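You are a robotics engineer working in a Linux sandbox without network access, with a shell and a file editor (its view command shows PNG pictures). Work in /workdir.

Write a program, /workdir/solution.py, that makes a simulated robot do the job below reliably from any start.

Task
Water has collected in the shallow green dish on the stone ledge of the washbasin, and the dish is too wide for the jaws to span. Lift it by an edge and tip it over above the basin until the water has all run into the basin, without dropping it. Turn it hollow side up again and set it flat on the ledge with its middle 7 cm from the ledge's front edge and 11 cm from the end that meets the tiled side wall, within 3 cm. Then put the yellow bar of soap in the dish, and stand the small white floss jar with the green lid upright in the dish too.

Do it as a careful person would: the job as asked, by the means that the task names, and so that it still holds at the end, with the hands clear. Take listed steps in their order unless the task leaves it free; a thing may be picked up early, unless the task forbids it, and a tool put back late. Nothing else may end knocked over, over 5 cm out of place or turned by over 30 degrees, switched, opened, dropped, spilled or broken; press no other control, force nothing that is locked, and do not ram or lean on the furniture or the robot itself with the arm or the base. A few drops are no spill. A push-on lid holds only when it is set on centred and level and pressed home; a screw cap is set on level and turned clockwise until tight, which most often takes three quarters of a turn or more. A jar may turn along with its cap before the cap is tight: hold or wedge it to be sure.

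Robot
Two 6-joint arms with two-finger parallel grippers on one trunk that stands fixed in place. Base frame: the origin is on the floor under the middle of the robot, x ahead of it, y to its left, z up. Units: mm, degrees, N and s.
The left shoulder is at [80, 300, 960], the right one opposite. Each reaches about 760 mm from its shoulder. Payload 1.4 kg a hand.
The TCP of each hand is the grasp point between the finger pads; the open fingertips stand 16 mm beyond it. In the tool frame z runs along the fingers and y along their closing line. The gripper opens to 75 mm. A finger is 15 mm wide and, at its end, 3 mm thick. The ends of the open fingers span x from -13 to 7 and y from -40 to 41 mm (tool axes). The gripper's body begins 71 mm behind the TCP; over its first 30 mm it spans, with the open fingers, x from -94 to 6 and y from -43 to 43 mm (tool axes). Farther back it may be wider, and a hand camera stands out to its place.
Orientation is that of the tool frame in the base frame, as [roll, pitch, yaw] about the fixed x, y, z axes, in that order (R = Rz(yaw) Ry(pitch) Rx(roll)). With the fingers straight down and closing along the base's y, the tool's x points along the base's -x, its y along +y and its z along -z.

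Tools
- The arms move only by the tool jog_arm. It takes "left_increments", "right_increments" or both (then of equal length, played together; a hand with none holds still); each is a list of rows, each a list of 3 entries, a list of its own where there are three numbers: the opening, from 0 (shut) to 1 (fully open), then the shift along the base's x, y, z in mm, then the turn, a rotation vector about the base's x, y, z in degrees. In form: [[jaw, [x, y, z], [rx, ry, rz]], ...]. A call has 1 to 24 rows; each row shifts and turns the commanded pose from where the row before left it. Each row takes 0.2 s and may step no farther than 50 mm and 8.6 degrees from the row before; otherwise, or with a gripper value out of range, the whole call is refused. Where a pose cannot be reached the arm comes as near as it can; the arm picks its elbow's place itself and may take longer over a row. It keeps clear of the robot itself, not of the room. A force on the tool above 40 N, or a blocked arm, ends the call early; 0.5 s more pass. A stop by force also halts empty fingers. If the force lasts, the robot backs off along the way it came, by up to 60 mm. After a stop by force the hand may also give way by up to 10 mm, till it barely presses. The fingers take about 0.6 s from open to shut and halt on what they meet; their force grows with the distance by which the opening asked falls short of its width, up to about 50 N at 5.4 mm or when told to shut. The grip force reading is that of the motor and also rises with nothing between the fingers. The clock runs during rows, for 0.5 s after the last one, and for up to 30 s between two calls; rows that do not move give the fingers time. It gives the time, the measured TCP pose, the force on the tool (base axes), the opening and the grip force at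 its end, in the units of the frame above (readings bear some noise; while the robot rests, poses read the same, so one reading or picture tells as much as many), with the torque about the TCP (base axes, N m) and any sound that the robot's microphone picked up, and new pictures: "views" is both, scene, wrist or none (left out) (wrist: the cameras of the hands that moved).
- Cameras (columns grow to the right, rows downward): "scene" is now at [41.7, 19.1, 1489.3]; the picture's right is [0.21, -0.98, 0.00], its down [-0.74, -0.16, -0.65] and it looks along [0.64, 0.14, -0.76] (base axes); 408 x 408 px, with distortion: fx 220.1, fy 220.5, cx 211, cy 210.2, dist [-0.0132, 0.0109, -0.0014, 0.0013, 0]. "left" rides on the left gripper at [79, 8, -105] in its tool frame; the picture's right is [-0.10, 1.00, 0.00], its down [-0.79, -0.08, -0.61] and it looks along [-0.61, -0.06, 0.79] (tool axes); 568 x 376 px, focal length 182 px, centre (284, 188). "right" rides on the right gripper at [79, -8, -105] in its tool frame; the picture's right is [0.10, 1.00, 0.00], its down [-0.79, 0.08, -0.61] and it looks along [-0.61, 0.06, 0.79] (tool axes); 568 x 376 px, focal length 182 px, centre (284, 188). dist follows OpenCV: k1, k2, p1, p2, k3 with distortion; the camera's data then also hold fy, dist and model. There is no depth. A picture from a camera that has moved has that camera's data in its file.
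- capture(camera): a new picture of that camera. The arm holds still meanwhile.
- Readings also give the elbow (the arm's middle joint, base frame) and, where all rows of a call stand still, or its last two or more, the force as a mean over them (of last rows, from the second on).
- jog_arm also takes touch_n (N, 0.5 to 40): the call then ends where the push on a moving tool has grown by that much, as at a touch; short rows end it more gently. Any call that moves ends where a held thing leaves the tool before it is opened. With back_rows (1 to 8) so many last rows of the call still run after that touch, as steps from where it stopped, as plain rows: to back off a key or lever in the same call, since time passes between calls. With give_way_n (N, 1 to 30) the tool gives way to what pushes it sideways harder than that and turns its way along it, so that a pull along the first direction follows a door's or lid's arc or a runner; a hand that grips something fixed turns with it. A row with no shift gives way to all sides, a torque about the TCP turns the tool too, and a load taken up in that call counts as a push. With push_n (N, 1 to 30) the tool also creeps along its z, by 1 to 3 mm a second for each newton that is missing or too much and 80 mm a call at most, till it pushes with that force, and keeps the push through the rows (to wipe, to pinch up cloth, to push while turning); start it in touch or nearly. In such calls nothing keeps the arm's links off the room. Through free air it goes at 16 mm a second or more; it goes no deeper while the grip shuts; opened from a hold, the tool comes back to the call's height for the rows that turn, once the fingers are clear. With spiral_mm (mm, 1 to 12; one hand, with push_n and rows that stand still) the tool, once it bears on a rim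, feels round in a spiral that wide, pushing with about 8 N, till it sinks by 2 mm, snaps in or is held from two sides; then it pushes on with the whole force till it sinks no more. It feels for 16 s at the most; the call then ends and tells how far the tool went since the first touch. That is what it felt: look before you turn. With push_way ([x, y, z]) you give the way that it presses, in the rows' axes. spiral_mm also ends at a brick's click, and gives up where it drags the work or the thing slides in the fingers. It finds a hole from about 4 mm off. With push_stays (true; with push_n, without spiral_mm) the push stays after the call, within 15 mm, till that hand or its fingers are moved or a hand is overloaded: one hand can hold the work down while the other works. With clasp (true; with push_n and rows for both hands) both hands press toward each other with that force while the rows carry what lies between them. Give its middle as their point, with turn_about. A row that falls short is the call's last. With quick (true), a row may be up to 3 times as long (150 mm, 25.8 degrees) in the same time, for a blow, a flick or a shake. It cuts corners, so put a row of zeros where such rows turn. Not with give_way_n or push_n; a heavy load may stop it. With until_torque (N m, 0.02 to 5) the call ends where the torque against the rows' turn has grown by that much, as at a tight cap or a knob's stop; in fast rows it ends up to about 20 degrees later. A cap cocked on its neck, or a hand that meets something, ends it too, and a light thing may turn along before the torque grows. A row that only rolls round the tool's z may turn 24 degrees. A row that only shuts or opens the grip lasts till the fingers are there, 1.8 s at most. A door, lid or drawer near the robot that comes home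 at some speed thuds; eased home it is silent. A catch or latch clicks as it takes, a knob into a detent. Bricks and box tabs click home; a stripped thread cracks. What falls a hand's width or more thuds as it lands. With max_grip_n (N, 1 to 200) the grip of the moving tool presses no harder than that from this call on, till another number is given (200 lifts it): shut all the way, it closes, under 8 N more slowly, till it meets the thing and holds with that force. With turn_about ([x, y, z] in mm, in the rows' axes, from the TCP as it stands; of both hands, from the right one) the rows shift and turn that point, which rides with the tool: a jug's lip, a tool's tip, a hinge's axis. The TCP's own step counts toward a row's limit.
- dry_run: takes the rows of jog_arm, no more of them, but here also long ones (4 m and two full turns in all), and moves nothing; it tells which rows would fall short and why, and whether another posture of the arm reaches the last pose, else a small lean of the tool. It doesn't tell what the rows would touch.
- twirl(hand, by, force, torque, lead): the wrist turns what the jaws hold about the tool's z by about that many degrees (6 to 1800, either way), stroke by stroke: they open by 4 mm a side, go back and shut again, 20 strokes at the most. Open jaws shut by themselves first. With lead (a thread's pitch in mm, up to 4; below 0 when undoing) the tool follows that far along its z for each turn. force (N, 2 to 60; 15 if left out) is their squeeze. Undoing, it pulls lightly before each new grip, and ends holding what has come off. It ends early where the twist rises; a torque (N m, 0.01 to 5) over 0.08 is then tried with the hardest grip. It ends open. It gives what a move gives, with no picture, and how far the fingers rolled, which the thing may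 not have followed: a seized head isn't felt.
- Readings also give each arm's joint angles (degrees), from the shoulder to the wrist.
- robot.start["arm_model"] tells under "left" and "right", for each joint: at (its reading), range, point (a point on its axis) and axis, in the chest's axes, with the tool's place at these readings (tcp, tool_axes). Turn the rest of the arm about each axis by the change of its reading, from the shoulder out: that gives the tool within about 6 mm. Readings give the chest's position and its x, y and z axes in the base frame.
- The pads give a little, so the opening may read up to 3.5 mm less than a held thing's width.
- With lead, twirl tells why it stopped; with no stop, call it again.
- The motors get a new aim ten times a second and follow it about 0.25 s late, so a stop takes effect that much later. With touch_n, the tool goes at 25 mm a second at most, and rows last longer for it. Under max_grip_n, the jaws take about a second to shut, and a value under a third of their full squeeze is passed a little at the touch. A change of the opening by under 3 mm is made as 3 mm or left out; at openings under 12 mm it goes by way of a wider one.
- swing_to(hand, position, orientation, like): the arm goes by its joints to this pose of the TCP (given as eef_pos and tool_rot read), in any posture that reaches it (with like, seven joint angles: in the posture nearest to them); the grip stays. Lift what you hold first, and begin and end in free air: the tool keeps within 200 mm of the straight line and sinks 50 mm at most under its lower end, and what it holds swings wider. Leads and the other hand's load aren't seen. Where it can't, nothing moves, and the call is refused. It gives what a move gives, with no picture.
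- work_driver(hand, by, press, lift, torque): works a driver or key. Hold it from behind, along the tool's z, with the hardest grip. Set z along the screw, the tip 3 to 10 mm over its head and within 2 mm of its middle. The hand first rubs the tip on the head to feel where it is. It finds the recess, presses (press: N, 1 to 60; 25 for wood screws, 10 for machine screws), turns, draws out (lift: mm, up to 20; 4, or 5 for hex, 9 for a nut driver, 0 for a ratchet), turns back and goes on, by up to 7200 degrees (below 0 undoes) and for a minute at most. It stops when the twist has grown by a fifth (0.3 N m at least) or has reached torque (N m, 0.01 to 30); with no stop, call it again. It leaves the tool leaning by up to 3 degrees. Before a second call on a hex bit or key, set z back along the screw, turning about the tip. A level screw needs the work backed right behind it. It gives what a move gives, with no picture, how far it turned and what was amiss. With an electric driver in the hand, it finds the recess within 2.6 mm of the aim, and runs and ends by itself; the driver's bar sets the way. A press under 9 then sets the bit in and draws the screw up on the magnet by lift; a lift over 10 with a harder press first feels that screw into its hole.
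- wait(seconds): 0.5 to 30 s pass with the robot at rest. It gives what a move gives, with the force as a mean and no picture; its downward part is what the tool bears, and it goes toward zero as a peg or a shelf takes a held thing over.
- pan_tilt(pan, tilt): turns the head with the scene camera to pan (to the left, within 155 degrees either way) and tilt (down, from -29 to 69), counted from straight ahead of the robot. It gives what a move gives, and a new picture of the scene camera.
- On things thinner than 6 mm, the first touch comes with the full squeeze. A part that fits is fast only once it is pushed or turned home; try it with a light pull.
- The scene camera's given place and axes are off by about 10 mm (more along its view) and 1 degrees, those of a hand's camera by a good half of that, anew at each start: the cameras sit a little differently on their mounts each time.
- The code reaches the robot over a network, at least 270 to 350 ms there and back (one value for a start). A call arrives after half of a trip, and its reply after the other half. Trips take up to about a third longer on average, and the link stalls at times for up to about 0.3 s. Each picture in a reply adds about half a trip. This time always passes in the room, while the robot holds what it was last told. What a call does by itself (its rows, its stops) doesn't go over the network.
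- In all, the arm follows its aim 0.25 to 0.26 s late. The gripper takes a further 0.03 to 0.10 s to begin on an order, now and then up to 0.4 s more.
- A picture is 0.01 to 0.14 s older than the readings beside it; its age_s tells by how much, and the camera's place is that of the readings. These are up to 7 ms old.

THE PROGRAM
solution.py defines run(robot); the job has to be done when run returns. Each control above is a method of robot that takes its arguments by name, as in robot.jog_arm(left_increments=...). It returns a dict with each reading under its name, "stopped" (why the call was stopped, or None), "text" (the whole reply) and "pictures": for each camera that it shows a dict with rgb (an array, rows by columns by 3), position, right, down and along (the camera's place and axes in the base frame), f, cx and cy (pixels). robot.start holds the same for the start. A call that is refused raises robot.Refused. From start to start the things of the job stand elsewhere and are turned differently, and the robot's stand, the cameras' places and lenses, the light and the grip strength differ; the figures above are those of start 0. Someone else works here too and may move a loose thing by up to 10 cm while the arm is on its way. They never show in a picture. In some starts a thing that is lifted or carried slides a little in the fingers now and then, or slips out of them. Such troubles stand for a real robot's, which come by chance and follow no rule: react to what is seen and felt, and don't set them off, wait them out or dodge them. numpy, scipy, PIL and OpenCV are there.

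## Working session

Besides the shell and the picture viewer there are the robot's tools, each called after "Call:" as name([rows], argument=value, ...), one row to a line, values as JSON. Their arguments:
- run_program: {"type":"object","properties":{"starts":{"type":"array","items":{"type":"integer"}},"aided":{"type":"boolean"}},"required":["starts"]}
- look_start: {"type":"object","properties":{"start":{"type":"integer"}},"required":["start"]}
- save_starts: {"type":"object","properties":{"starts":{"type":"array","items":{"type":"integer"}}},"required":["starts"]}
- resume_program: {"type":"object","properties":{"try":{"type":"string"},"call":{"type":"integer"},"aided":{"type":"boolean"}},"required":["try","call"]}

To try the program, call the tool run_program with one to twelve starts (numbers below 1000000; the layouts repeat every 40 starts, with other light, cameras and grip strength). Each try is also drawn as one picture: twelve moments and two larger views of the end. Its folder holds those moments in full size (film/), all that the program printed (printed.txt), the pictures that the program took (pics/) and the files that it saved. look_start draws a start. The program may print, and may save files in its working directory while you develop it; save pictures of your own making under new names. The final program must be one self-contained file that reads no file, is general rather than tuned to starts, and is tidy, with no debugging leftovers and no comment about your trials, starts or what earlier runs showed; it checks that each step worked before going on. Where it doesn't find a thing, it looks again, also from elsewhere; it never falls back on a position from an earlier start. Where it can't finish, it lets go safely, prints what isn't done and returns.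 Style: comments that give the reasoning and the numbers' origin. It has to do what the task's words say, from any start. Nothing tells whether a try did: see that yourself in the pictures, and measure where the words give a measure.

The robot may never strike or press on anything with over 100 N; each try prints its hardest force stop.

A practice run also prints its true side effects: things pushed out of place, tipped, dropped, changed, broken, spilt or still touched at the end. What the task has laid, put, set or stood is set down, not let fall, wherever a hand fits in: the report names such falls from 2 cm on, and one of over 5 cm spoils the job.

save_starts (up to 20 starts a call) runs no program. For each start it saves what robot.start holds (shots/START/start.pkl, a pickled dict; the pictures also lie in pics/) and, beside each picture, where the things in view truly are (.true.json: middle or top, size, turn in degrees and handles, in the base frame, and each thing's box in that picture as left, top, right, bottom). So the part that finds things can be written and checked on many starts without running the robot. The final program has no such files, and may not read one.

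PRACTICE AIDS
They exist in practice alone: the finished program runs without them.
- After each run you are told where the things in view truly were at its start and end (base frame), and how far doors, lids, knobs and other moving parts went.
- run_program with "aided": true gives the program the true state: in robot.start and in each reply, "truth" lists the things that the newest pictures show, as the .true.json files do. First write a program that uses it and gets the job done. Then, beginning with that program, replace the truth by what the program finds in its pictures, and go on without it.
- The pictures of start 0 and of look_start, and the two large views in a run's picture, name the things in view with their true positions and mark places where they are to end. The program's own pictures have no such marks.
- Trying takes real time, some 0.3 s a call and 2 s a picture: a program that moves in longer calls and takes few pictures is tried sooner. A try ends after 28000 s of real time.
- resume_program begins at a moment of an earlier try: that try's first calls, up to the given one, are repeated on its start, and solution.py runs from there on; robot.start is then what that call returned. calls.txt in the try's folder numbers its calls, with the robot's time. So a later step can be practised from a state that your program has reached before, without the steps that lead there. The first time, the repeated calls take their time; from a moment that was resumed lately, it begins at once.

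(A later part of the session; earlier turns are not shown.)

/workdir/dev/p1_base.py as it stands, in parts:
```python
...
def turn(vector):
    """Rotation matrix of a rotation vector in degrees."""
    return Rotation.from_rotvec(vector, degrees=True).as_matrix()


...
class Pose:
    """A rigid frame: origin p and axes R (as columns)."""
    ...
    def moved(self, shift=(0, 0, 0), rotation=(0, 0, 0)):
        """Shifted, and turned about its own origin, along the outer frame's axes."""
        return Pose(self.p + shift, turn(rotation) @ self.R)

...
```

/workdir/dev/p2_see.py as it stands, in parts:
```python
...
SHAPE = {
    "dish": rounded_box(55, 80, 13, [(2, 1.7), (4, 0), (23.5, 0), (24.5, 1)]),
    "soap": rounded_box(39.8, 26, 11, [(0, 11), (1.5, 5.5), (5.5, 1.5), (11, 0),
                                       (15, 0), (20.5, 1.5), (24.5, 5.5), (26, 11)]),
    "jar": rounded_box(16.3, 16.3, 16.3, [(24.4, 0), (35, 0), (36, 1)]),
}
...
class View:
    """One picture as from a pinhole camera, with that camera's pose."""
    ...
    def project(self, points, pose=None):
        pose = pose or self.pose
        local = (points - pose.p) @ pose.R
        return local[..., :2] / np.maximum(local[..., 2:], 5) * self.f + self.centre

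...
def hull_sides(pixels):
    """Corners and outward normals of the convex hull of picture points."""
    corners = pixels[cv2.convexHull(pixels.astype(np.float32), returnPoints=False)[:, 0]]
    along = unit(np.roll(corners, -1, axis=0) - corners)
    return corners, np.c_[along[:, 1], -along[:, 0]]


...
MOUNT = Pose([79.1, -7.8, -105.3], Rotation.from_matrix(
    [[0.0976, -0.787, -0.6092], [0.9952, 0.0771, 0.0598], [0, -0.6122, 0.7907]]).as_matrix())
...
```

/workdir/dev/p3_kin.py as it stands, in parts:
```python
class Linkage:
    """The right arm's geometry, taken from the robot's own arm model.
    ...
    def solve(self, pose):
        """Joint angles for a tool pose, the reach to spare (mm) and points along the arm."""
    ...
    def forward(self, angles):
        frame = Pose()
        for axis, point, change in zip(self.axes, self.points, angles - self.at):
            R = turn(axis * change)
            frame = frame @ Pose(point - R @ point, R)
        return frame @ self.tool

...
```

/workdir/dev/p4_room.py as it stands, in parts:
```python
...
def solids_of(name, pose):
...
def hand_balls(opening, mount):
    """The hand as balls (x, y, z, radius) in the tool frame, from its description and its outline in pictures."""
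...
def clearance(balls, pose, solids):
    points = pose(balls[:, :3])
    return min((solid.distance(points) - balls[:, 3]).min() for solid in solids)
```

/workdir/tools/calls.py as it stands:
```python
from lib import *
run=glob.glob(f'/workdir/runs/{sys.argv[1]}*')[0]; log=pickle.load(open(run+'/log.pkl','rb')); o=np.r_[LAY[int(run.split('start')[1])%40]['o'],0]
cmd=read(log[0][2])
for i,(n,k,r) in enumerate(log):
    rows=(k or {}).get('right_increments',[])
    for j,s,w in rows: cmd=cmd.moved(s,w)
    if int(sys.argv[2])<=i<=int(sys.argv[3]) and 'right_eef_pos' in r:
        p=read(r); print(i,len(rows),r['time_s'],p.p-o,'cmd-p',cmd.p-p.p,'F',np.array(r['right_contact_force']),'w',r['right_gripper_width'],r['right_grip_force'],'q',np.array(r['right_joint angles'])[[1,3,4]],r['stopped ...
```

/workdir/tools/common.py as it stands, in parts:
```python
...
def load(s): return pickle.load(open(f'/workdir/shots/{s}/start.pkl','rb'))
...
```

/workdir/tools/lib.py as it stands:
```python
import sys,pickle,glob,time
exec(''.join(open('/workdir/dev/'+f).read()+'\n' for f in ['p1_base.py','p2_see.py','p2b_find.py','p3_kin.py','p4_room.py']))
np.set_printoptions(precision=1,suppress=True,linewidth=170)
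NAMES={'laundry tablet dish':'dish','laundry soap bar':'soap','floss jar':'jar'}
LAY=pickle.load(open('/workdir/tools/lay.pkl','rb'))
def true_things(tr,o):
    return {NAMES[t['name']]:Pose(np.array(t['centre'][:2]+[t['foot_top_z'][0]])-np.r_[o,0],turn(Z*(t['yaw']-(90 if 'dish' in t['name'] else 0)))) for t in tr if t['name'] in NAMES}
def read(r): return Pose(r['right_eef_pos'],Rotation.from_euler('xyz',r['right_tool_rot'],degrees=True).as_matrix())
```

View /workdir/runs/009_start46/film.png

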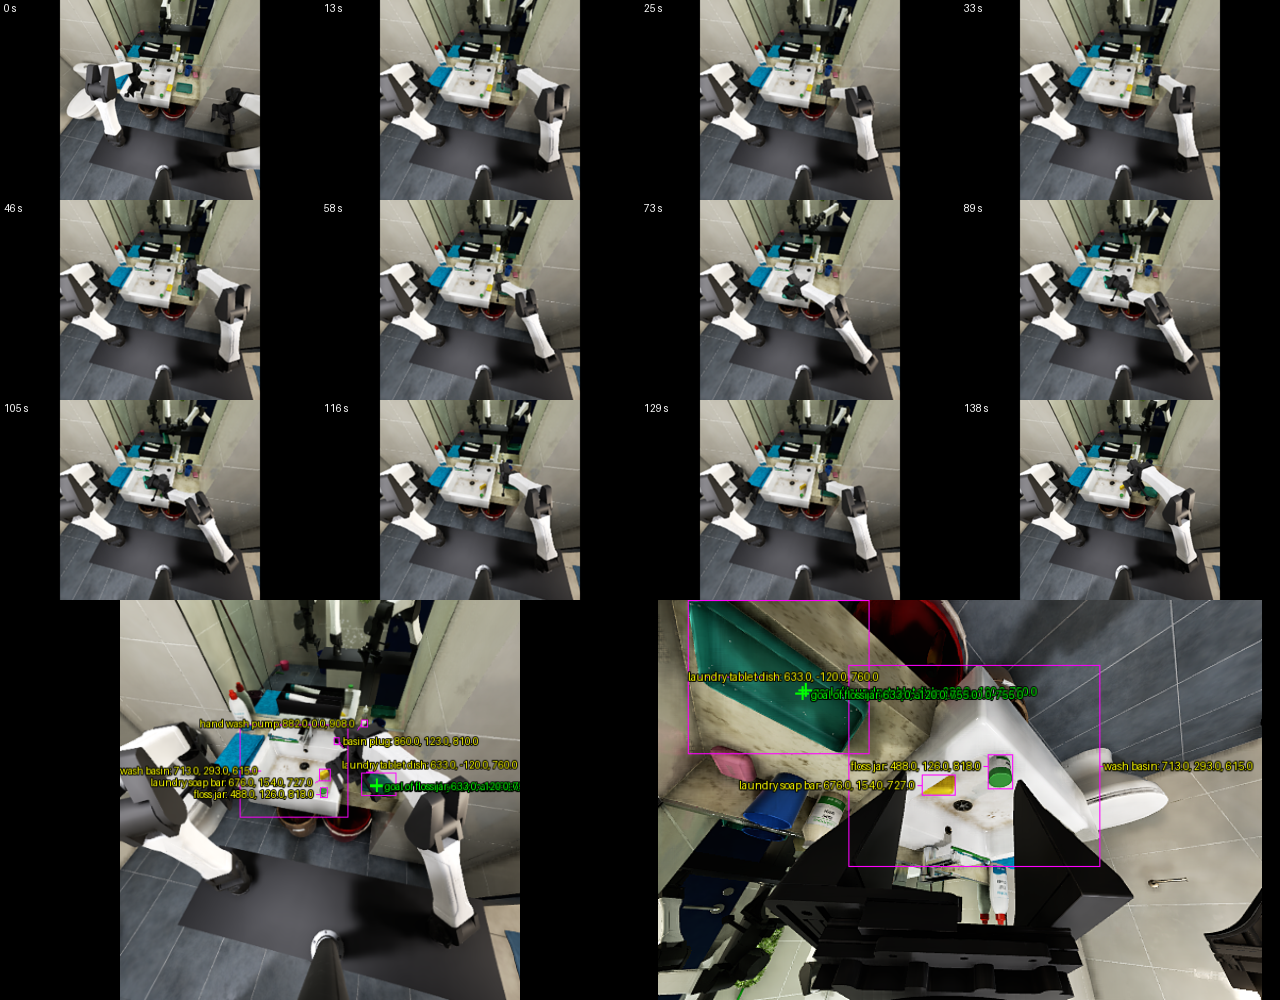

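```bash
cd /workdir/runs/009_start46; python -c "
import cv2,numpy as np
ims=[cv2.imread('film/'+f) for f in ['06_73s.png','07_89s.png','08_105s.png','09_116s.png']]
print(ims[0].shape)
H=ims[0].shape[0]
c=[cv2.resize(i[int(.3*H):int(.62*H),int(.3*H):int(.7*H)],None,fx=1600/H,fy=1600/H,interpolation=cv2.INTER_CUBIC) for i in ims]
cv2.imwrite('/workdir/view/a.png',np.vstack([np.hstack(c[:2]),np.hstack(c[2:])]))
import pickle
log=pickle.load(open('log.pkl','rb'))
for i in (48,51,52,54): print(i,log[i][2]['text'][:300].replace('\n',' | '), [k for k in log[i][2] if not k.startswith(('left','right'))])
"
```

```text
(400, 640, 3)
48 time_s: 96.5 | left_eef_pos: [269.0, 452.0, 949.0] | left_tool_rot: [-179.9, 0.1, -179.9] | left_contact_force: [1.6, 0.6, 0.1] | left_moment: [0.05, 0.03, 0.03] | left_gripper_width: 75.0 | left_grip_force: 0.0 | left_joint angles: [-31.0, 5.5, 0.0, 105.9, 68.6, 89.9, -30.9] | left_elbow: [98.9, 323.1, 1222.9] | rig ['stopped', 'text', 'time_s', 'chest position', 'chest axes', 'head pan, tilt', 'pictures']
51 time_s: 105.3 | left_eef_pos: [269.0, 452.0, 949.0] | left_tool_rot: [-179.9, 0.1, -179.9] | left_contact_force: [-0.5, 0.9, -0.5] | left_moment: [0.04, 0.01, 0.04] | left_gripper_width: 75.0 | left_grip_force: 0.0 | left_joint angles: [-31.0, 5.5, 0.0, 105.9, 68.6, 89.9, -30.9] | left_elbow: [98.9, 323.1, 1222.9] |  ['stopped', 'text', 'time_s', 'chest position', 'chest axes', 'head pan, tilt', 'pictures']
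52 time_s: 109.8 | left_eef_pos: [269.0, 452.0, 949.1] | left_tool_rot: [-179.9, 0.1, -179.9] | left_contact_force: [1.1, -0.4, 0.0] | left_moment: [0.04, -0.02, 0.02] | left_gripper_width: 75.0 | left_grip_force: 0.1 | left_joint angles: [-31.0, 5.5, 0.0, 105.9, 68.6, 89.9, -30.9] | left_elbow: [98.9, 323.1, 1222.9] |  ['stopped', 'text', 'time_s', 'chest position', 'chest axes', 'head pan, tilt', 'pictures']
54 time_s: 115.8 | left_eef_pos: [269.0, 452.0, 949.1] | left_tool_rot: [-179.9, 0.1, -179.9] | left_contact_force: [0.3, 0.1, -0.7] | left_moment: [0.03, 0.0, 0.0] | left_gripper_width: 75.0 | left_grip_force: 0.1 | left_joint angles: [-31.0, 5.5, 0.0, 105.9, 68.6, 89.9, -30.9] | left_elbow: [98.9, 323.1, 1222.9] | rig ['stopped', 'text', 'time_s', 'chest position', 'chest axes', 'head pan, tilt', 'pictures']
```

View /workdir/view/a.png

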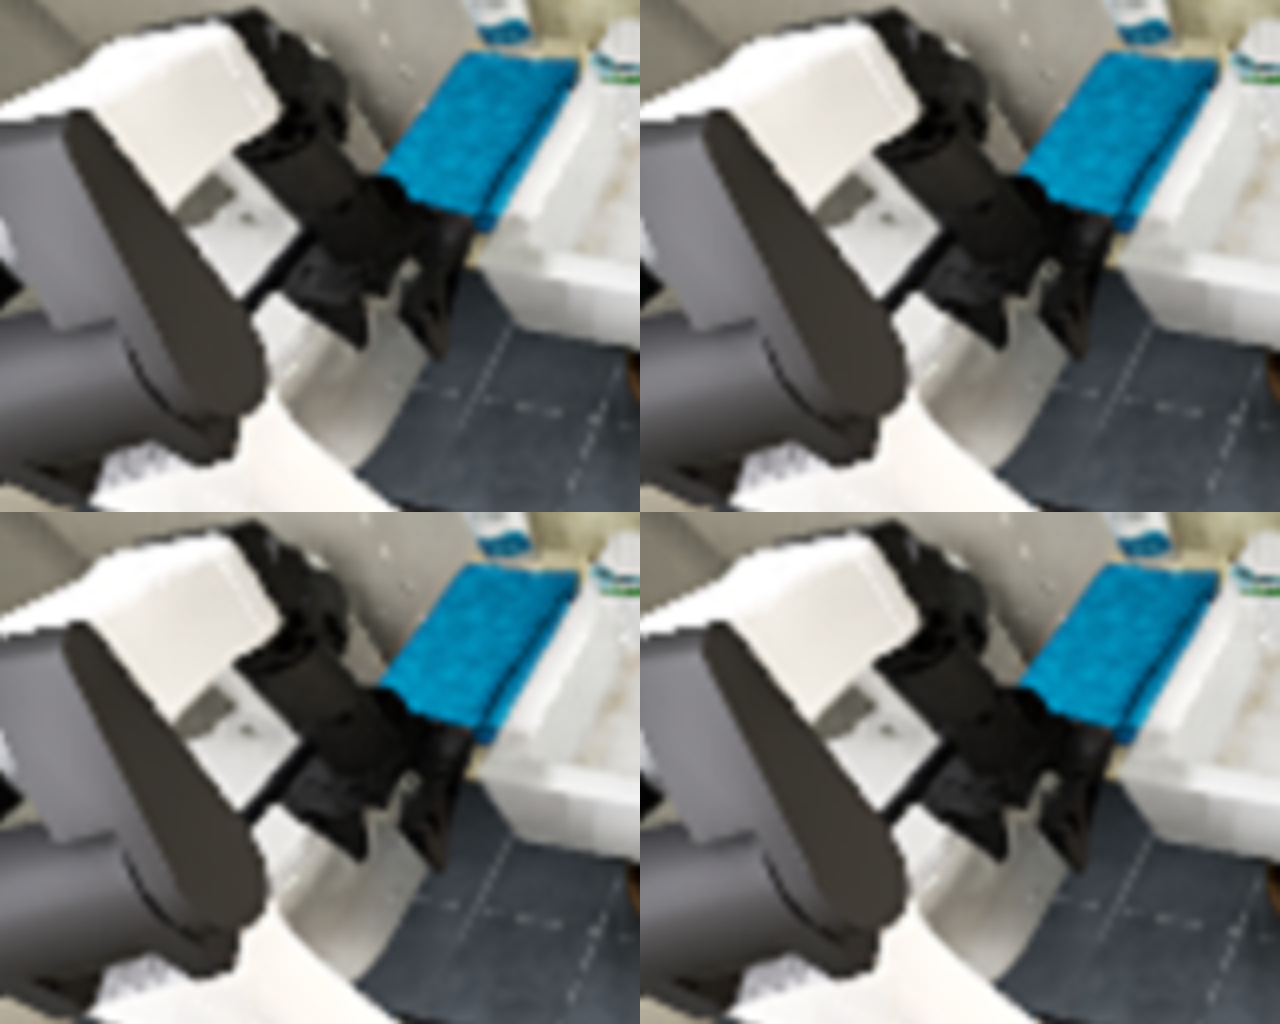

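```bash
cd /workdir/runs/009_start46; python -c "
import cv2,numpy as np
ims=[cv2.imread('film/'+f) for f in ['06_73s.png','07_89s.png','08_105s.png','09_116s.png']]
c=[cv2.resize(i[120:240,230:410],None,fx=3.5,fy=3.5,interpolation=cv2.INTER_CUBIC) for i in ims]
cv2.imwrite('/workdir/view/a.png',np.vstack([np.hstack(c[:2]),np.hstack(c[2:])]))
"
cd /workdir/tools; grep -n "bend" ../runs/009_start46/notes.txt | sed -n '9,10p' | cut -c1-150; grep 'soap' ../runs/009_start46/notes.txt | tail -n 12 | cut -c1-200
```

```text
54:[29] look [-28.  150.9 907.4] bend [   0.2   -0.7    1.2   -3.4    0.     4.5  570.6 -227.1] {dish: ([ 77.3 143.8 748. ] 0.07 0.96), soap: ([ 39.8 
60:[31] look [ 65.7 221.4 813.5] bend [   0.2   -0.6    1.1   -3.3   -0.     4.4  570.9 -227.5] {dish: ([ 79.4 145.8 747.9] 0.09 0.98), soap: ([ 43.3 
[21] soap False
[29] soap (800.00 [ 39.5 306.1 800.9] -5.64 0.98 [0.6 0.8 0.6 0.  0.  0.7])
[29] look [-28.  150.9 907.4] bend [   0.2   -0.7    1.2   -3.4    0.     4.5  570.6 -227.1] {dish: ([ 77.3 143.8 748. ] 0.07 0.96), soap: ([ 39.8 305.6 800.3] -5.66 0.98), jar: ([-73.1 356.8 800.6] 0
[31] soap (800.00 [ 43.3 308.8 800.3] -5.87 0.89 [0.3 0.3 0.1 0.  0.  0.8])
[31] look [ 65.7 221.4 813.5] bend [   0.2   -0.6    1.1   -3.3   -0.     4.4  570.9 -227.5] {dish: ([ 79.4 145.8 747.9] 0.09 0.98), soap: ([ 43.3 308.7 800.1] -5.87 0.89)}
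[64] soap None
[66] soap None
[68] soap (695.00 [168.2 449.3 665.4] -0.03 0.52 [6.  4.5 5.8 0.  0.  2. ])
[68] look [-113.6  246.7  936. ] bend [   0.2   -0.5    1.1   -3.3    0.2    4.4  570.9 -227. ] {dish: ([ 73.6 111.6 747.8] 0.37 0.95), soap: ([168.6 448.8 665.5] -0.04 0.52), jar: ([-72.5 357.5 800.5
[68] choose soap None
    job.put_in("soap")
<run_path>.Setback: the soap can't be reached
```

View /workdir/view/a.png

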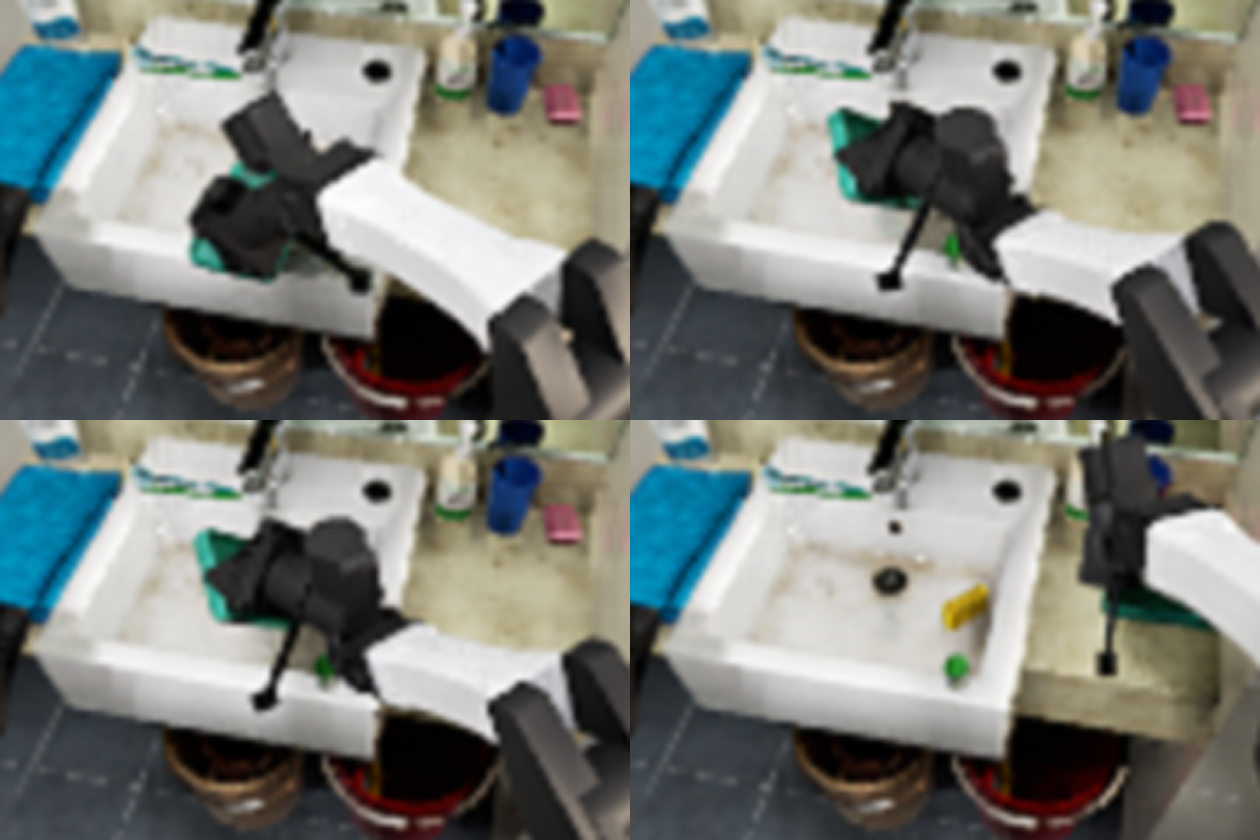

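```bash
cd /workdir/tools; cat > t46.py <<'E'
from lib import *
run='/workdir/runs/009_start46'; log=pickle.load(open(run+'/log.pkl','rb')); draw=pickle.load(open(run+'/draw.pkl','rb'))
L=Linkage(log[0][2]); bend=np.array([0.2,-0.6,1.1,-3.3,0,4.4]); corner=np.array([570.9,-227.5,0])
mount=MOUNT.moved([-7.8,-0.2,8.8])
def true(p): return L.forward(L.solve(p)[0]+bend).moved(-corner)
ih=[Pose(*d[8]) for d in draw if d[0]==42][0]
soap=Pose([43,308,800],turn(Z*-5.9)); S=solids_of('soap',soap)
v=View(log[50][2]['pictures']['right']); v.pose=true(read(log[50][2]))@mount
im=np.ascontiguousarray(log[50][2]['pictures']['right']['rgb'][:,:,::-1])
for P,c in ((soap,(255,0,255)),(Pose([126,387,727],turn(Z*-43)@turn(X*90))@Pose([0,0,-13]),(0,0,255))):
    cv2.polylines(im,[np.int32(hull_sides(v.project(P(SHAPE['soap'])))[0])],True,c,1)
cv2.imwrite('/workdir/view/a.png',cv2.resize(im,None,fx=1.5,fy=1.5))
grid=np.array(list(itertools.product(np.linspace(-55,55,9), np.linspace(-80,80, 11), (0, 25))))
db=np.c_[ih(grid),np.zeros(len(grid))]; hb=hand_balls(3,mount)
cmd=read(log[0][2])
for i,(n,k,r) in enumerate(log):
    out=[]
    for j,s,w in (k or {}).get('right_increments',[]):
        cmd=cmd.moved(s,w)
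        if 38<=i<=55:
            t=true(cmd); out.append((round(clearance(db,t,S)),round(clearance(hb,t,S))))
    if out: print(i,out)
E
python t46.py
```

```text
Traceback (most recent call last):
  File "/workdir/tools/t46.py", line 8, in <module>
    v=View(log[50][2]['pictures']['right']); v.pose=true(read(log[50][2]))@mount
                                                         ~~~~^^^^^^^^^^^^
  File "/workdir/tools/lib.py", line 8, in read
    def read(r): return Pose(r['right_eef_pos'],Rotation.from_euler('xyz',r['right_tool_rot'],degrees=True).as_matrix())
                             ~^^^^^^^^^^^^^^^^^
KeyError: 'right_eef_pos'
```

View /workdir/view/a.png

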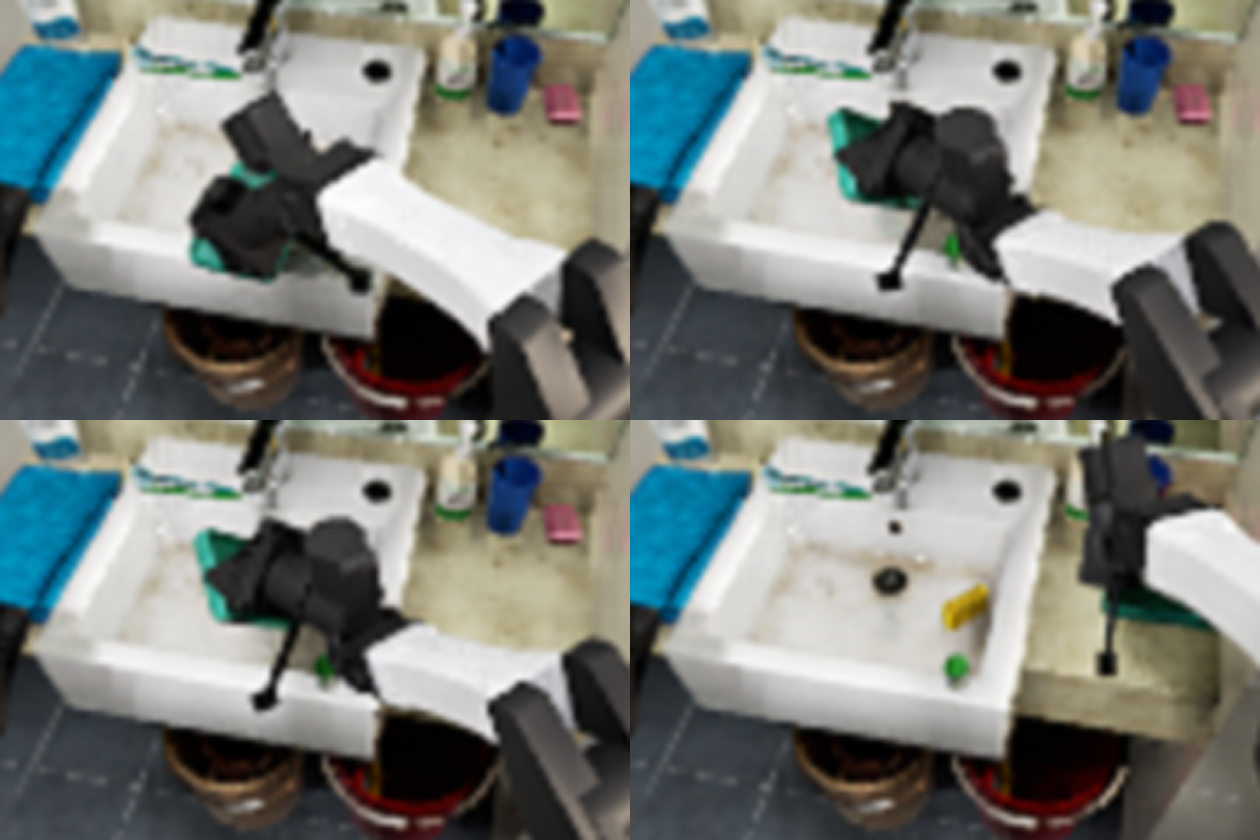

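```bash
cd /workdir/tools; sed -i 's/true(read(log\[50\]\[2\]))/true(read(log[49][2]))/' t46.py; python t46.py
```

```text
38 [(52, 27), (51, 33), (52, 42), (53, 48), (53, 53), (59, 59), (66, 67), (73, 74), (78, 79), (79, 81), (79, 81)]
40 [(73, 74), (71, 73), (68, 70), (64, 67), (59, 63), (53, 60), (49, 56), (45, 53), (45, 51), (45, 50), (45, 50), (45, 52), (45, 54), (45, 57), (45, 61), (45, 64), (45, 66), (45, 68), (45, 69), (45, 69)]
41 [(45, 68), (45, 71), (44, 74), (44, 79), (48, 88), (31, 87), (30, 97), (31, 108), (31, 119), (31, 131), (31, 138), (31, 142), (34, 147), (41, 152), (49, 156), (57, 157), (63, 157), (67, 157), (68, 158), (68, 158)]
43 [(74, 164), (75, 163), (78, 162), (74, 160), (66, 156), (66, 157), (66, 158), (66, 159), (66, 160), (66, 161), (62, 161), (72, 168), (72, 168), (72, 169), (72, 170), (73, 170), (73, 170), (73, 170)]
44 [(72, 170), (72, 170), (73, 171), (73, 172), (73, 172), (73, 173), (73, 174), (73, 175), (73, 175), (72, 174), (73, 174), (73, 174), (73, 174), (73, 174), (73, 174), (73, 174), (74, 174), (74, 174)]
45 [(70, 173), (71, 173), (72, 173), (73, 173), (73, 174), (72, 173), (71, 172), (71, 171), (60, 157), (61, 156), (61, 156), (61, 155), (61, 155)]
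46 [(71, 168), (61, 154), (62, 153), (62, 151), (63, 149), (64, 147), (66, 146), (67, 144), (68, 142), (69, 140), (70, 139), (70, 139), (70, 139)]
47 [(67, 138), (68, 137), (71, 133), (75, 128), (77, 125), (80, 123), (82, 120), (84, 117), (86, 114), (88, 111), (89, 108), (89, 107), (89, 105), (89, 105), (89, 105)]
48 [(89, 104), (89, 102), (88, 99), (88, 94), (88, 87), (88, 79), (91, 75), (91, 66), (90, 57), (90, 50), (85, 44), (96, 58), (96, 58), (96, 58), (96, 58)]
51 [(89, 48), (90, 49), (92, 50), (97, 70), (97, 82), (96, 95), (96, 108), (99, 124), (96, 131), (92, 136), (88, 141), (84, 145), (81, 150), (80, 155), (79, 159), (79, 161), (79, 161), (79, 161)]
52 [(76, 159), (78, 164), (78, 166), (78, 169), (78, 174), (79, 177), (80, 180), (70, 170), (72, 171), (71, 171), (69, 170), (68, 167), (68, 165), (76, 168), (77, 166), (77, 165), (77, 164), (77, 164)]
54 [(75, 166), (70, 166), (62, 165), (55, 163), (51, 157), (50, 149), (50, 132), (50, 114), (50, 97), (50, 82), (50, 70), (50, 62), (36, 46), (36, 48), (41, 56), (54, 65), (68, 75), (80, 83), (89, 90), (96, 96), (100, 99), (101, 100), (101, 100)]
55 [(99, 98), (95, 94), (92, 90), (91, 79), (92, 69), (92, 63), (92, 61), (92, 61)]
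```

View /workdir/view/a.png

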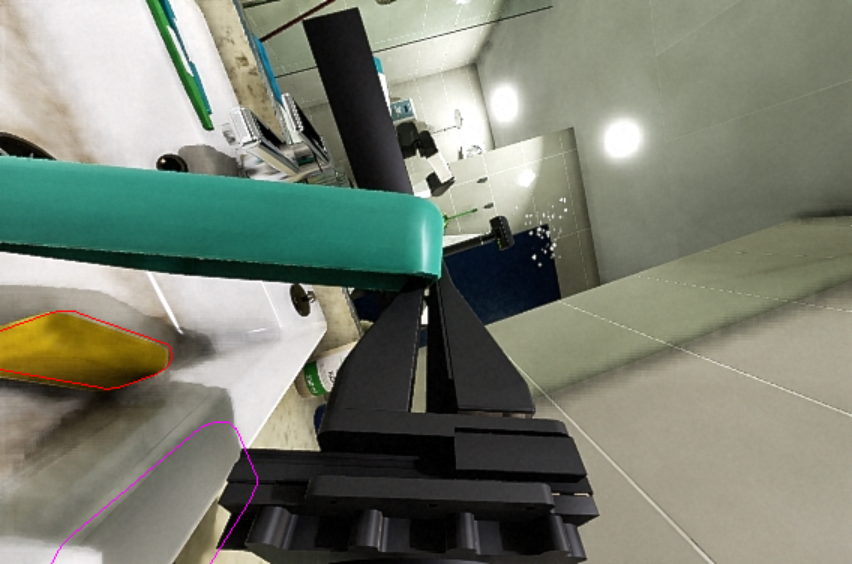

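```bash
cd /workdir; cat > solution.py <<'E'
def run(robot):
    r = robot.capture(camera="right")
    r = robot.capture(camera="scene")
    print([(t['name'], t['centre']) for t in r.get('truth', []) if 'laundry' in t['name']])
E
```

```text
(no output)
```

Call:
resume_program(try="009_start46", call=40, aided=true)

```text
start 46: the program ran to its end; ended at 69 s after 2 calls; force stops 0; side effects: pod dish is still touched; picture: runs/010_start46/film.png
truly, at the start (base frame, mm): laundry tablet dish middle [673.0, -68.0, 760.0], turned 90.0 degrees; wash basin middle [713.0, 293.0, 615.0], turned 0.0 degrees; vanity ledge top [750.0, -90.0, 748.0], turned 0.0 degrees; laundry soap bar middle [601.0, 74.0, 813.0], turned -6.0 degrees; floss jar middle [488.0, 126.0, 818.0], turned -90.0 degrees; basin tap lever middle [826.0, 293.0, 898.0], turned to -0.0 degrees (shut 0.0, open 28.0); toothbrush middle [802.0, 415.0, 809.0], turned 92.0 degrees
truly, at the end (base frame, mm): laundry tablet dish middle [576.0, 49.0, 866.0], turned 132.0 degrees; wash basin middle [713.0, 293.0, 615.0], turned 0.0 degrees; vanity ledge top [750.0, -90.0, 748.0], turned 0.0 degrees; laundry soap bar middle [676.0, 154.0, 727.0], turned -43.0 degrees; floss jar middle [488.0, 126.0, 818.0], turned -90.0 degrees; basin tap lever middle [826.0, 293.0, 898.0], turned to -0.0 degrees (shut 0.0, open 28.0); hand wash pump middle [882.0, 0.0, 908.0], slid to -0.0 (shut 0.0, open 13.0); hand wash pump bottle middle [889.0, 0.0, 814.0], turned -90.0 degrees; rinsing cup middle [889.0, -85.0, 798.0], turned 0.0 degrees; toothbrush middle [802.0, 415.0, 809.0], turned 92.0 degrees
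truly, parts that move: basin tap lever turns from 0 (shut) to 28 (open) degrees: -0 at the start, -0 to -0 on the way, -0 at the end; hand wash pump slides from 0 (shut) to 13 (open) mm: -0 at the start, -0 to -0 on the way, -0 at the end
[('laundry tablet dish', [576.0, 49.0, 866.0]), ('laundry soap bar', [676.0, 154.0, 727.0])]
```

Call:
resume_program(try="009_start46", call=42, aided=true)

```text
start 46: the program ran to its end; ended at 74 s after 2 calls; force stops 0; side effects: pod dish is still touched; picture: runs/011_start46/film.png
truly, at the start (base frame, mm): laundry tablet dish middle [673.0, -68.0, 760.0], turned 90.0 degrees; wash basin middle [713.0, 293.0, 615.0], turned 0.0 degrees; vanity ledge top [750.0, -90.0, 748.0], turned 0.0 degrees; laundry soap bar middle [601.0, 74.0, 813.0], turned -6.0 degrees; floss jar middle [488.0, 126.0, 818.0], turned -90.0 degrees; basin tap lever middle [826.0, 293.0, 898.0], turned to -0.0 degrees (shut 0.0, open 28.0); toothbrush middle [802.0, 415.0, 809.0], turned 92.0 degrees
truly, at the end (base frame, mm): laundry tablet dish middle [489.0, 216.0, 856.0], turned 174.0 degrees; wash basin middle [713.0, 293.0, 615.0], turned 0.0 degrees; vanity ledge top [750.0, -90.0, 748.0], turned 0.0 degrees; laundry soap bar middle [676.0, 154.0, 727.0], turned -43.0 degrees; floss jar middle [488.0, 126.0, 818.0], turned -90.0 degrees; basin tap lever middle [826.0, 293.0, 898.0], turned to -0.0 degrees (shut 0.0, open 28.0); toothbrush middle [802.0, 415.0, 809.0], turned 92.0 degrees
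truly, parts that move: basin tap lever turns from 0 (shut) to 28 (open) degrees: -0 at the start, -0 to -0 on the way, -0 at the end; hand wash pump slides from 0 (shut) to 13 (open) mm: -0 at the start, -0 to -0 on the way, -0 at the end
[('laundry tablet dish', [489.0, 216.0, 856.0]), ('laundry soap bar', [676.0, 154.0, 727.0])]
```

```bash
cd /workdir; python - <<'E'
import pickle
log=pickle.load(open('runs/009_start46/log.pkl','rb'))
rows=log[40][1]['right_increments']
open('solution.py','w').write(f'''
rows={rows!r}
def run(robot):
    for k in range(0,len(rows),2):
        r=robot.jog_arm(right_increments=rows[k:k+2],views="both")
        print(k,r['time_s'],r['right_eef_pos'],[(t['centre'],t['yaw']) for t in r.get('truth', []) if 'laundry' in t['name']],r.get('heard',''))
''')
E
```

```text
(no output)
```

Call:
resume_program(try="009_start46", call=39, aided=true)

```text
start 46: the program ran to its end; ended at 78 s after 10 calls; force stops 0; side effects: pod dish is still touched; picture: runs/012_start46/film.png
truly, at the start (base frame, mm): laundry tablet dish middle [673.0, -68.0, 760.0], turned 90.0 degrees; wash basin middle [713.0, 293.0, 615.0], turned 0.0 degrees; vanity ledge top [750.0, -90.0, 748.0], turned 0.0 degrees; laundry soap bar middle [601.0, 74.0, 813.0], turned -6.0 degrees; floss jar middle [488.0, 126.0, 818.0], turned -90.0 degrees; basin tap lever middle [826.0, 293.0, 898.0], turned to -0.0 degrees (shut 0.0, open 28.0); toothbrush middle [802.0, 415.0, 809.0], turned 92.0 degrees
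truly, at the end (base frame, mm): laundry tablet dish middle [573.0, 51.0, 862.0], turned 132.0 degrees; wash basin middle [713.0, 293.0, 615.0], turned 0.0 degrees; vanity ledge top [750.0, -90.0, 748.0], turned 0.0 degrees; laundry soap bar middle [601.0, 74.0, 813.0], turned -6.0 degrees; floss jar middle [488.0, 126.0, 818.0], turned -90.0 degrees; basin tap lever middle [826.0, 293.0, 898.0], turned to -0.0 degrees (shut 0.0, open 28.0); hand wash pump middle [882.0, 0.0, 908.0], slid to -0.0 (shut 0.0, open 13.0); hand wash pump bottle middle [889.0, 0.0, 814.0], turned -90.0 degrees; rinsing cup middle [889.0, -85.0, 798.0], turned 0.0 degrees; toothbrush middle [802.0, 415.0, 809.0], turned 92.0 degrees
truly, parts that move: basin tap lever turns from 0 (shut) to 28 (open) degrees: -0 at the start, -0 to -0 on the way, -0 at the end; hand wash pump slides from 0 (shut) to 13 (open) mm: -0 at the start, -0 to -0 on the way, -0 at the end
0 63.6 [627.1, -9.9, 890.9] [([633.0, -83.0, 887.0], 91.0), ([601.0, 74.0, 813.0], -6.0)] 
2 65.2 [618.0, -2.0, 877.3] [([615.0, -84.0, 862.0], 94.0), ([601.0, 74.0, 813.0], -6.0)] 
4 67.0 [601.5, 10.1, 866.7] [([613.0, -64.0, 855.0], 100.0), ([601.0, 74.0, 813.0], -6.0)] 
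6 68.5 [586.9, 27.6, 867.3] [([612.0, -41.0, 864.0], 106.0), ([601.0, 74.0, 813.0], -6.0)] 
8 70.1 [570.7, 46.1, 865.0] [([603.0, -18.0, 862.0], 113.0), ([601.0, 74.0, 813.0], -6.0)] 
10 71.6 [553.8, 64.3, 864.4] [([594.0, 5.0, 861.0], 120.0), ([601.0, 74.0, 813.0], -6.0)] 
12 73.1 [537.0, 79.7, 865.1] [([583.0, 26.0, 862.0], 126.0), ([601.0, 74.0, 813.0], -6.0)] 
14 74.7 [528.2, 90.6, 866.0] [([578.0, 41.0, 863.0], 130.0), ([601.0, 74.0, 813.0], -6.0)] 
16 76.2 [522.5, 96.4, 865.7] [([574.0, 49.0, 862.0], 132.0), ([601.0, 74.0, 813.0], -6.0)] 
18 77.8 [521.2, 98.0, 865.8] [([573.0, 51.0, 862.0], 132.0), ([601.0, 74.0, 813.0], -6.0)]
```

```bash
cd /workdir/tools; python calls.py 009_start46 33 41 | cut -c1-150; cd ..; python - <<'E'
import pickle,numpy as np
np.set_printoptions(precision=1,suppress=True)
log=pickle.load(open('runs/009_start46/log.pkl','rb'))
for c in (38,40):
  print(c)
  for r in log[c][1]['right_increments'][:12]: print(np.array(r[1]),np.array(r[2]))
rows=log[40][1]['right_increments']
open('solution.py','w').write(f'''
rows={rows!r}
def run(robot):
    for a,b in ((0,7),(7,20)):
        r=robot.jog_arm(right_increments=rows[a:b],views="both")
        print(b,r['time_s'],r['right_eef_pos'],r['right_tool_rot'],[(t['centre'],t['yaw']) for t in r.get('truth', []) if 'laundry' in t['name']],r.get('heard',''))
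        if b==7: print(r['truth'][0])
''')
E
```

```text
33 3 53.8 [ 72.9 216.1 761.4] cmd-p [ -3.7  -0.2 -10.3] F [-2.6 -1.7  1.8] w 27.1 0.0 q [76.4 39.7 24.6]  
35 3 56.4 [ 73.7 216.8 762.1] cmd-p [ -4.5  -0.9 -11. ] F [-3.5 -3.1  1.8] w 2.4 55.6 q [76.5 39.6 24.4]  
36 5 58.3 [ 71.8 215.9 777. ] cmd-p [ 7.3  5.  20.9] F [-3.8 -3.1 -1.4] w 2.3 55.3 q [76.3 35.6 29.9]  
38 11 61.8 [ 67.  214.7 869.7] cmd-p [ 3.4  1.4 20.7] F [ 4.5  2.7 -0.5] w 2.4 55.9 q [71.3 24.9 45.4]  
40 20 67.5 [-36.6 326.4 868.5] cmd-p [ 3.7  5.9 14.7] F [-3.5 -3.4 -1. ] w 2.4 55.7 q [53.3 60.  24.4]  
41 20 72.3 [-141.3  440.8  867.2] cmd-p [2.1 4.6 3. ] F [-3.7 -5.7 -1.1] w 2.4 56.0 q [64.8 37.9 40. ]  
38
[-4.1 -2.3 -4.7] [-0.8  1.8 -0.1]
[1.3 0.8 7.6] [ 0.3 -0.7  0. ]
[-0.2 -0.4 10.5] [-0.2 -0.5  0.4]
[-1.9 -1.1 12.2] [-0.1 -0.1  0. ]
[ 1.1  0.8 19.5] [ 0.4 -0.6  0. ]
[-1.5 -0.8 14.6] [-0. -0.  0.]
[-1.4 -0.7 13.2] [-0. -0.  0.]
[-1.1 -0.6 10.5] [-0. -0.  0.]
[-0.7 -0.4  6.7] [-0. -0.  0.]
[-0.2 -0.1  2.3] [-0. -0.  0.]
[0. 0. 0.] [0. 0. 0.]
40
[-1.2  2.9 -5.7] [0.  1.7 0.8]
[-2.   2.3 -0. ] [0.  0.  0.9]
[-3.3  3.8 -0.1] [0.  0.  1.4]
[-4.6  5.2 -0.1] [0.1 0.  1.9]
[-5.7  6.4 -0.1] [0.1 0.  2.4]
[-6.6  7.4 -0.1] [0.1 0.  2.8]
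[-7.4  8.3 -0.1] [0.1 0.  3.1]
[-8.   8.9 -0.1] [0.1 0.  3.3]
[-8.4  9.3 -0.1] [0.1 0.  3.5]
[-8.5  9.4 -0.1] [0.1 0.  3.5]
[-8.4  9.3 -0.1] [0.1 0.  3.5]
[-8.1  8.9 -0.1] [0.1 0.  3.3]
```

Call:
resume_program(try="009_start46", call=39, aided=true)

```text
start 46: the program ran to its end; ended at 69 s after 2 calls; force stops 0; side effects: pod dish is still touched; picture: runs/013_start46/film.png
truly, at the start (base frame, mm): laundry tablet dish middle [673.0, -68.0, 760.0], turned 90.0 degrees; wash basin middle [713.0, 293.0, 615.0], turned 0.0 degrees; vanity ledge top [750.0, -90.0, 748.0], turned 0.0 degrees; laundry soap bar middle [601.0, 74.0, 813.0], turned -6.0 degrees; floss jar middle [488.0, 126.0, 818.0], turned -90.0 degrees; basin tap lever middle [826.0, 293.0, 898.0], turned to -0.0 degrees (shut 0.0, open 28.0); toothbrush middle [802.0, 415.0, 809.0], turned 92.0 degrees
truly, at the end (base frame, mm): laundry tablet dish middle [577.0, 51.0, 863.0], turned 132.0 degrees; wash basin middle [713.0, 293.0, 615.0], turned 0.0 degrees; vanity ledge top [750.0, -90.0, 748.0], turned 0.0 degrees; laundry soap bar middle [601.0, 74.0, 813.0], turned -6.0 degrees; floss jar middle [488.0, 126.0, 818.0], turned -90.0 degrees; basin plug middle [860.0, 123.0, 810.0], turned 0.0 degrees; basin tap lever middle [826.0, 293.0, 898.0], turned to -0.0 degrees (shut 0.0, open 28.0); hand wash pump middle [882.0, 0.0, 908.0], slid to -0.0 (shut 0.0, open 13.0); hand wash pump bottle middle [889.0, 0.0, 814.0], turned -90.0 degrees; rinsing cup middle [889.0, -85.0, 798.0], turned 0.0 degrees; toothbrush middle [802.0, 415.0, 809.0], turned 92.0 degrees
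truly, parts that move: basin tap lever turns from 0 (shut) to 28 (open) degrees: -0 at the start, -0 to -0 on the way, -0 at the end; hand wash pump slides from 0 (shut) to 13 (open) mm: -0 at the start, -0 to -0 on the way, -0 at the end
7 64.6 [598.5, 20.2, 879.0] [-175.0, 43.2, -160.7] [([597.0, -65.0, 847.0], 103.0), ([601.0, 74.0, 813.0], -6.0)] 
{'name': 'laundry tablet dish', 'centre': [597.0, -65.0, 847.0], 'size': [160.0, 110.0, 25.0], 'yaw': 103.0, 'tilt': 5, 'foot_top_z': [828.0, 866.0]}
20 68.3 [524.4, 98.1, 866.3] [-176.8, 41.9, -132.5] [([577.0, 51.0, 863.0], 132.0), ([601.0, 74.0, 813.0], -6.0)]
```

```bash
cd /workdir; python - <<'E'
import pickle,numpy as np
log=pickle.load(open('runs/009_start46/log.pkl','rb'))
rows=log[40][1]['right_increments']
open('solution.py','w').write(f'''
rows={rows!r}
def show(r):
    p=r.get('pictures',{{}}).get('right')
    print(r.get('time_s'),r.get('right_eef_pos') or p['position'],r.get('right_tool_rot'),r.get('right_contact_force'),r.get('right_grip_force'),[(t['centre'],t['yaw'],t.get('tilt')) for t in r.get('truth', []) if 'dish' in t['name']] if p else '')
def run(robot):
    for k in range(3):
        show(robot.wait(seconds=0.5)); show(robot.capture(camera="right"))
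    print('row')
    show(robot.jog_arm(right_increments=rows[:1],views="wrist"))
    for k in range(10): show(robot.capture(camera="right"))
    show(robot.wait(seconds=0.5))
''')
E
```

```text
(no output)
```

Call:
resume_program(try="009_start46", call=39, aided=true)

```text
start 46: the program ran to its end; ended at 76 s after 18 calls; force stops 0; side effects: pod dish is still touched; picture: runs/014_start46/film.png
truly, at the start (base frame, mm): laundry tablet dish middle [673.0, -68.0, 760.0], turned 90.0 degrees; wash basin middle [713.0, 293.0, 615.0], turned 0.0 degrees; vanity ledge top [750.0, -90.0, 748.0], turned 0.0 degrees; laundry soap bar middle [601.0, 74.0, 813.0], turned -6.0 degrees; floss jar middle [488.0, 126.0, 818.0], turned -90.0 degrees; basin tap lever middle [826.0, 293.0, 898.0], turned to -0.0 degrees (shut 0.0, open 28.0); toothbrush middle [802.0, 415.0, 809.0], turned 92.0 degrees
truly, at the end (base frame, mm): laundry tablet dish middle [634.0, -85.0, 885.0], turned 91.0 degrees; wash basin middle [713.0, 293.0, 615.0], turned 0.0 degrees; vanity ledge top [750.0, -90.0, 748.0], turned 0.0 degrees; laundry soap bar middle [601.0, 74.0, 813.0], turned -6.0 degrees; floss jar middle [488.0, 126.0, 818.0], turned -90.0 degrees; hand wash pump middle [882.0, 0.0, 908.0], slid to -0.0 (shut 0.0, open 13.0); hand wash pump bottle middle [889.0, 0.0, 814.0], turned -90.0 degrees; basin plug middle [860.0, 123.0, 810.0], turned 0.0 degrees; rinsing cup middle [889.0, -85.0, 798.0], turned 0.0 degrees; soap bar middle [889.0, -175.0, 761.0], turned 10.0 degrees; basin tap lever middle [826.0, 293.0, 898.0], turned to -0.0 degrees (shut 0.0, open 28.0)
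truly, parts that move: basin tap lever turns from 0 (shut) to 28 (open) degrees: -0 at the start, -0 to -0 on the way, -0 at the end; hand wash pump slides from 0 (shut) to 13 (open) mm: -0 at the start, -0 to -0 on the way, -0 at the end
63.6 [627.0, -15.1, 870.2] [-173.5, 43.1, -172.4] [7.2, 4.2, -2.4] 55.4 
None [497.3 -28.4 893.1] None None None [([628.0, -92.0, 866.0], 90.0, 1)]
65.5 [626.9, -15.0, 870.2] [-173.5, 43.1, -172.4] [7.7, 4.7, -1.6] 55.7 
None [497.3 -28.4 893.2] None None None [([627.0, -92.0, 866.0], 90.0, 1)]
67.4 [626.8, -15.0, 870.3] [-173.5, 43.1, -172.3] [7.3, 4.6, -1.3] 55.8 
None [497.2 -28.3 893.3] None None None [([627.0, -92.0, 866.0], 90.0, 1)]
row
69.1 [628.1, -11.5, 890.2] [-174.8, 44.2, -172.7] [-3.7, -3.1, 0.5] 55.9 [([635.0, -84.0, 890.0], 91.0, 1)]
None [497.2 -26.7 908.2] None None None [([634.0, -85.0, 884.0], 91.0, 1)]
None [497.4 -26.6 908.6] None None None [([634.0, -85.0, 884.0], 91.0, 1)]
None [497.3 -26.7 908.6] None None None [([634.0, -85.0, 884.0], 91.0, 1)]
None [497.3 -26.7 908.6] None None None [([634.0, -85.0, 885.0], 91.0, 1)]
None [497.2 -26.7 908.6] None None None [([634.0, -85.0, 884.0], 91.0, 1)]
None [497.2 -26.7 908.6] None None None [([634.0, -85.0, 884.0], 91.0, 1)]
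None [497.3 -26.6 908.6] None None None [([634.0, -85.0, 884.0], 91.0, 1)]
None [497.3 -26.6 908.7] None None None [([634.0, -85.0, 884.0], 91.0, 1)]
None [497.3 -26.6 908.7] None None None [([634.0, -85.0, 884.0], 91.0, 1)]
None [497.3 -26.6 908.7] None None None [([634.0, -85.0, 885.0], 91.0, 1)]
75.6 [627.0, -11.8, 887.0] [-174.5, 43.7, -172.5] [-3.6, -2.0, 0.4] 55.7
```

```bash
cd /workdir; cat > solution.py <<'E'
def run(robot):
    def go(s,w=(0,0,0),n=1):
        r=robot.jog_arm(right_increments=[[0,list(s),list(w)]]*n,views="wrist")
        print(s,w,n,r['time_s'],r['right_eef_pos'],r['right_joint angles'],[(t['centre'],t.get('tilt')) for t in r.get('truth', []) if 'dish' in t['name']])
    go((0,0,0)); go((0,0,-0.2)); go((0,0,-1)); go((0,0,1.2)); go((0,0,-5)); go((0,0,5)); go((0,0,0),(0,1.7,0)); go((0,0,0),(0,-1.7,0))
    go((-1.2,2.9,-5.7),(0,1.7,0.8)); go((1.2,-2.9,5.7),(0,-1.7,-0.8)); go((0,0,0))
    go((-5,0,0),n=6); go((0,0,0)); go((-1.2,2.9,-5.7),(0,1.7,0.8)); go((1.2,-2.9,5.7),(0,-1.7,-0.8))
E
```

```text
(no output)
```

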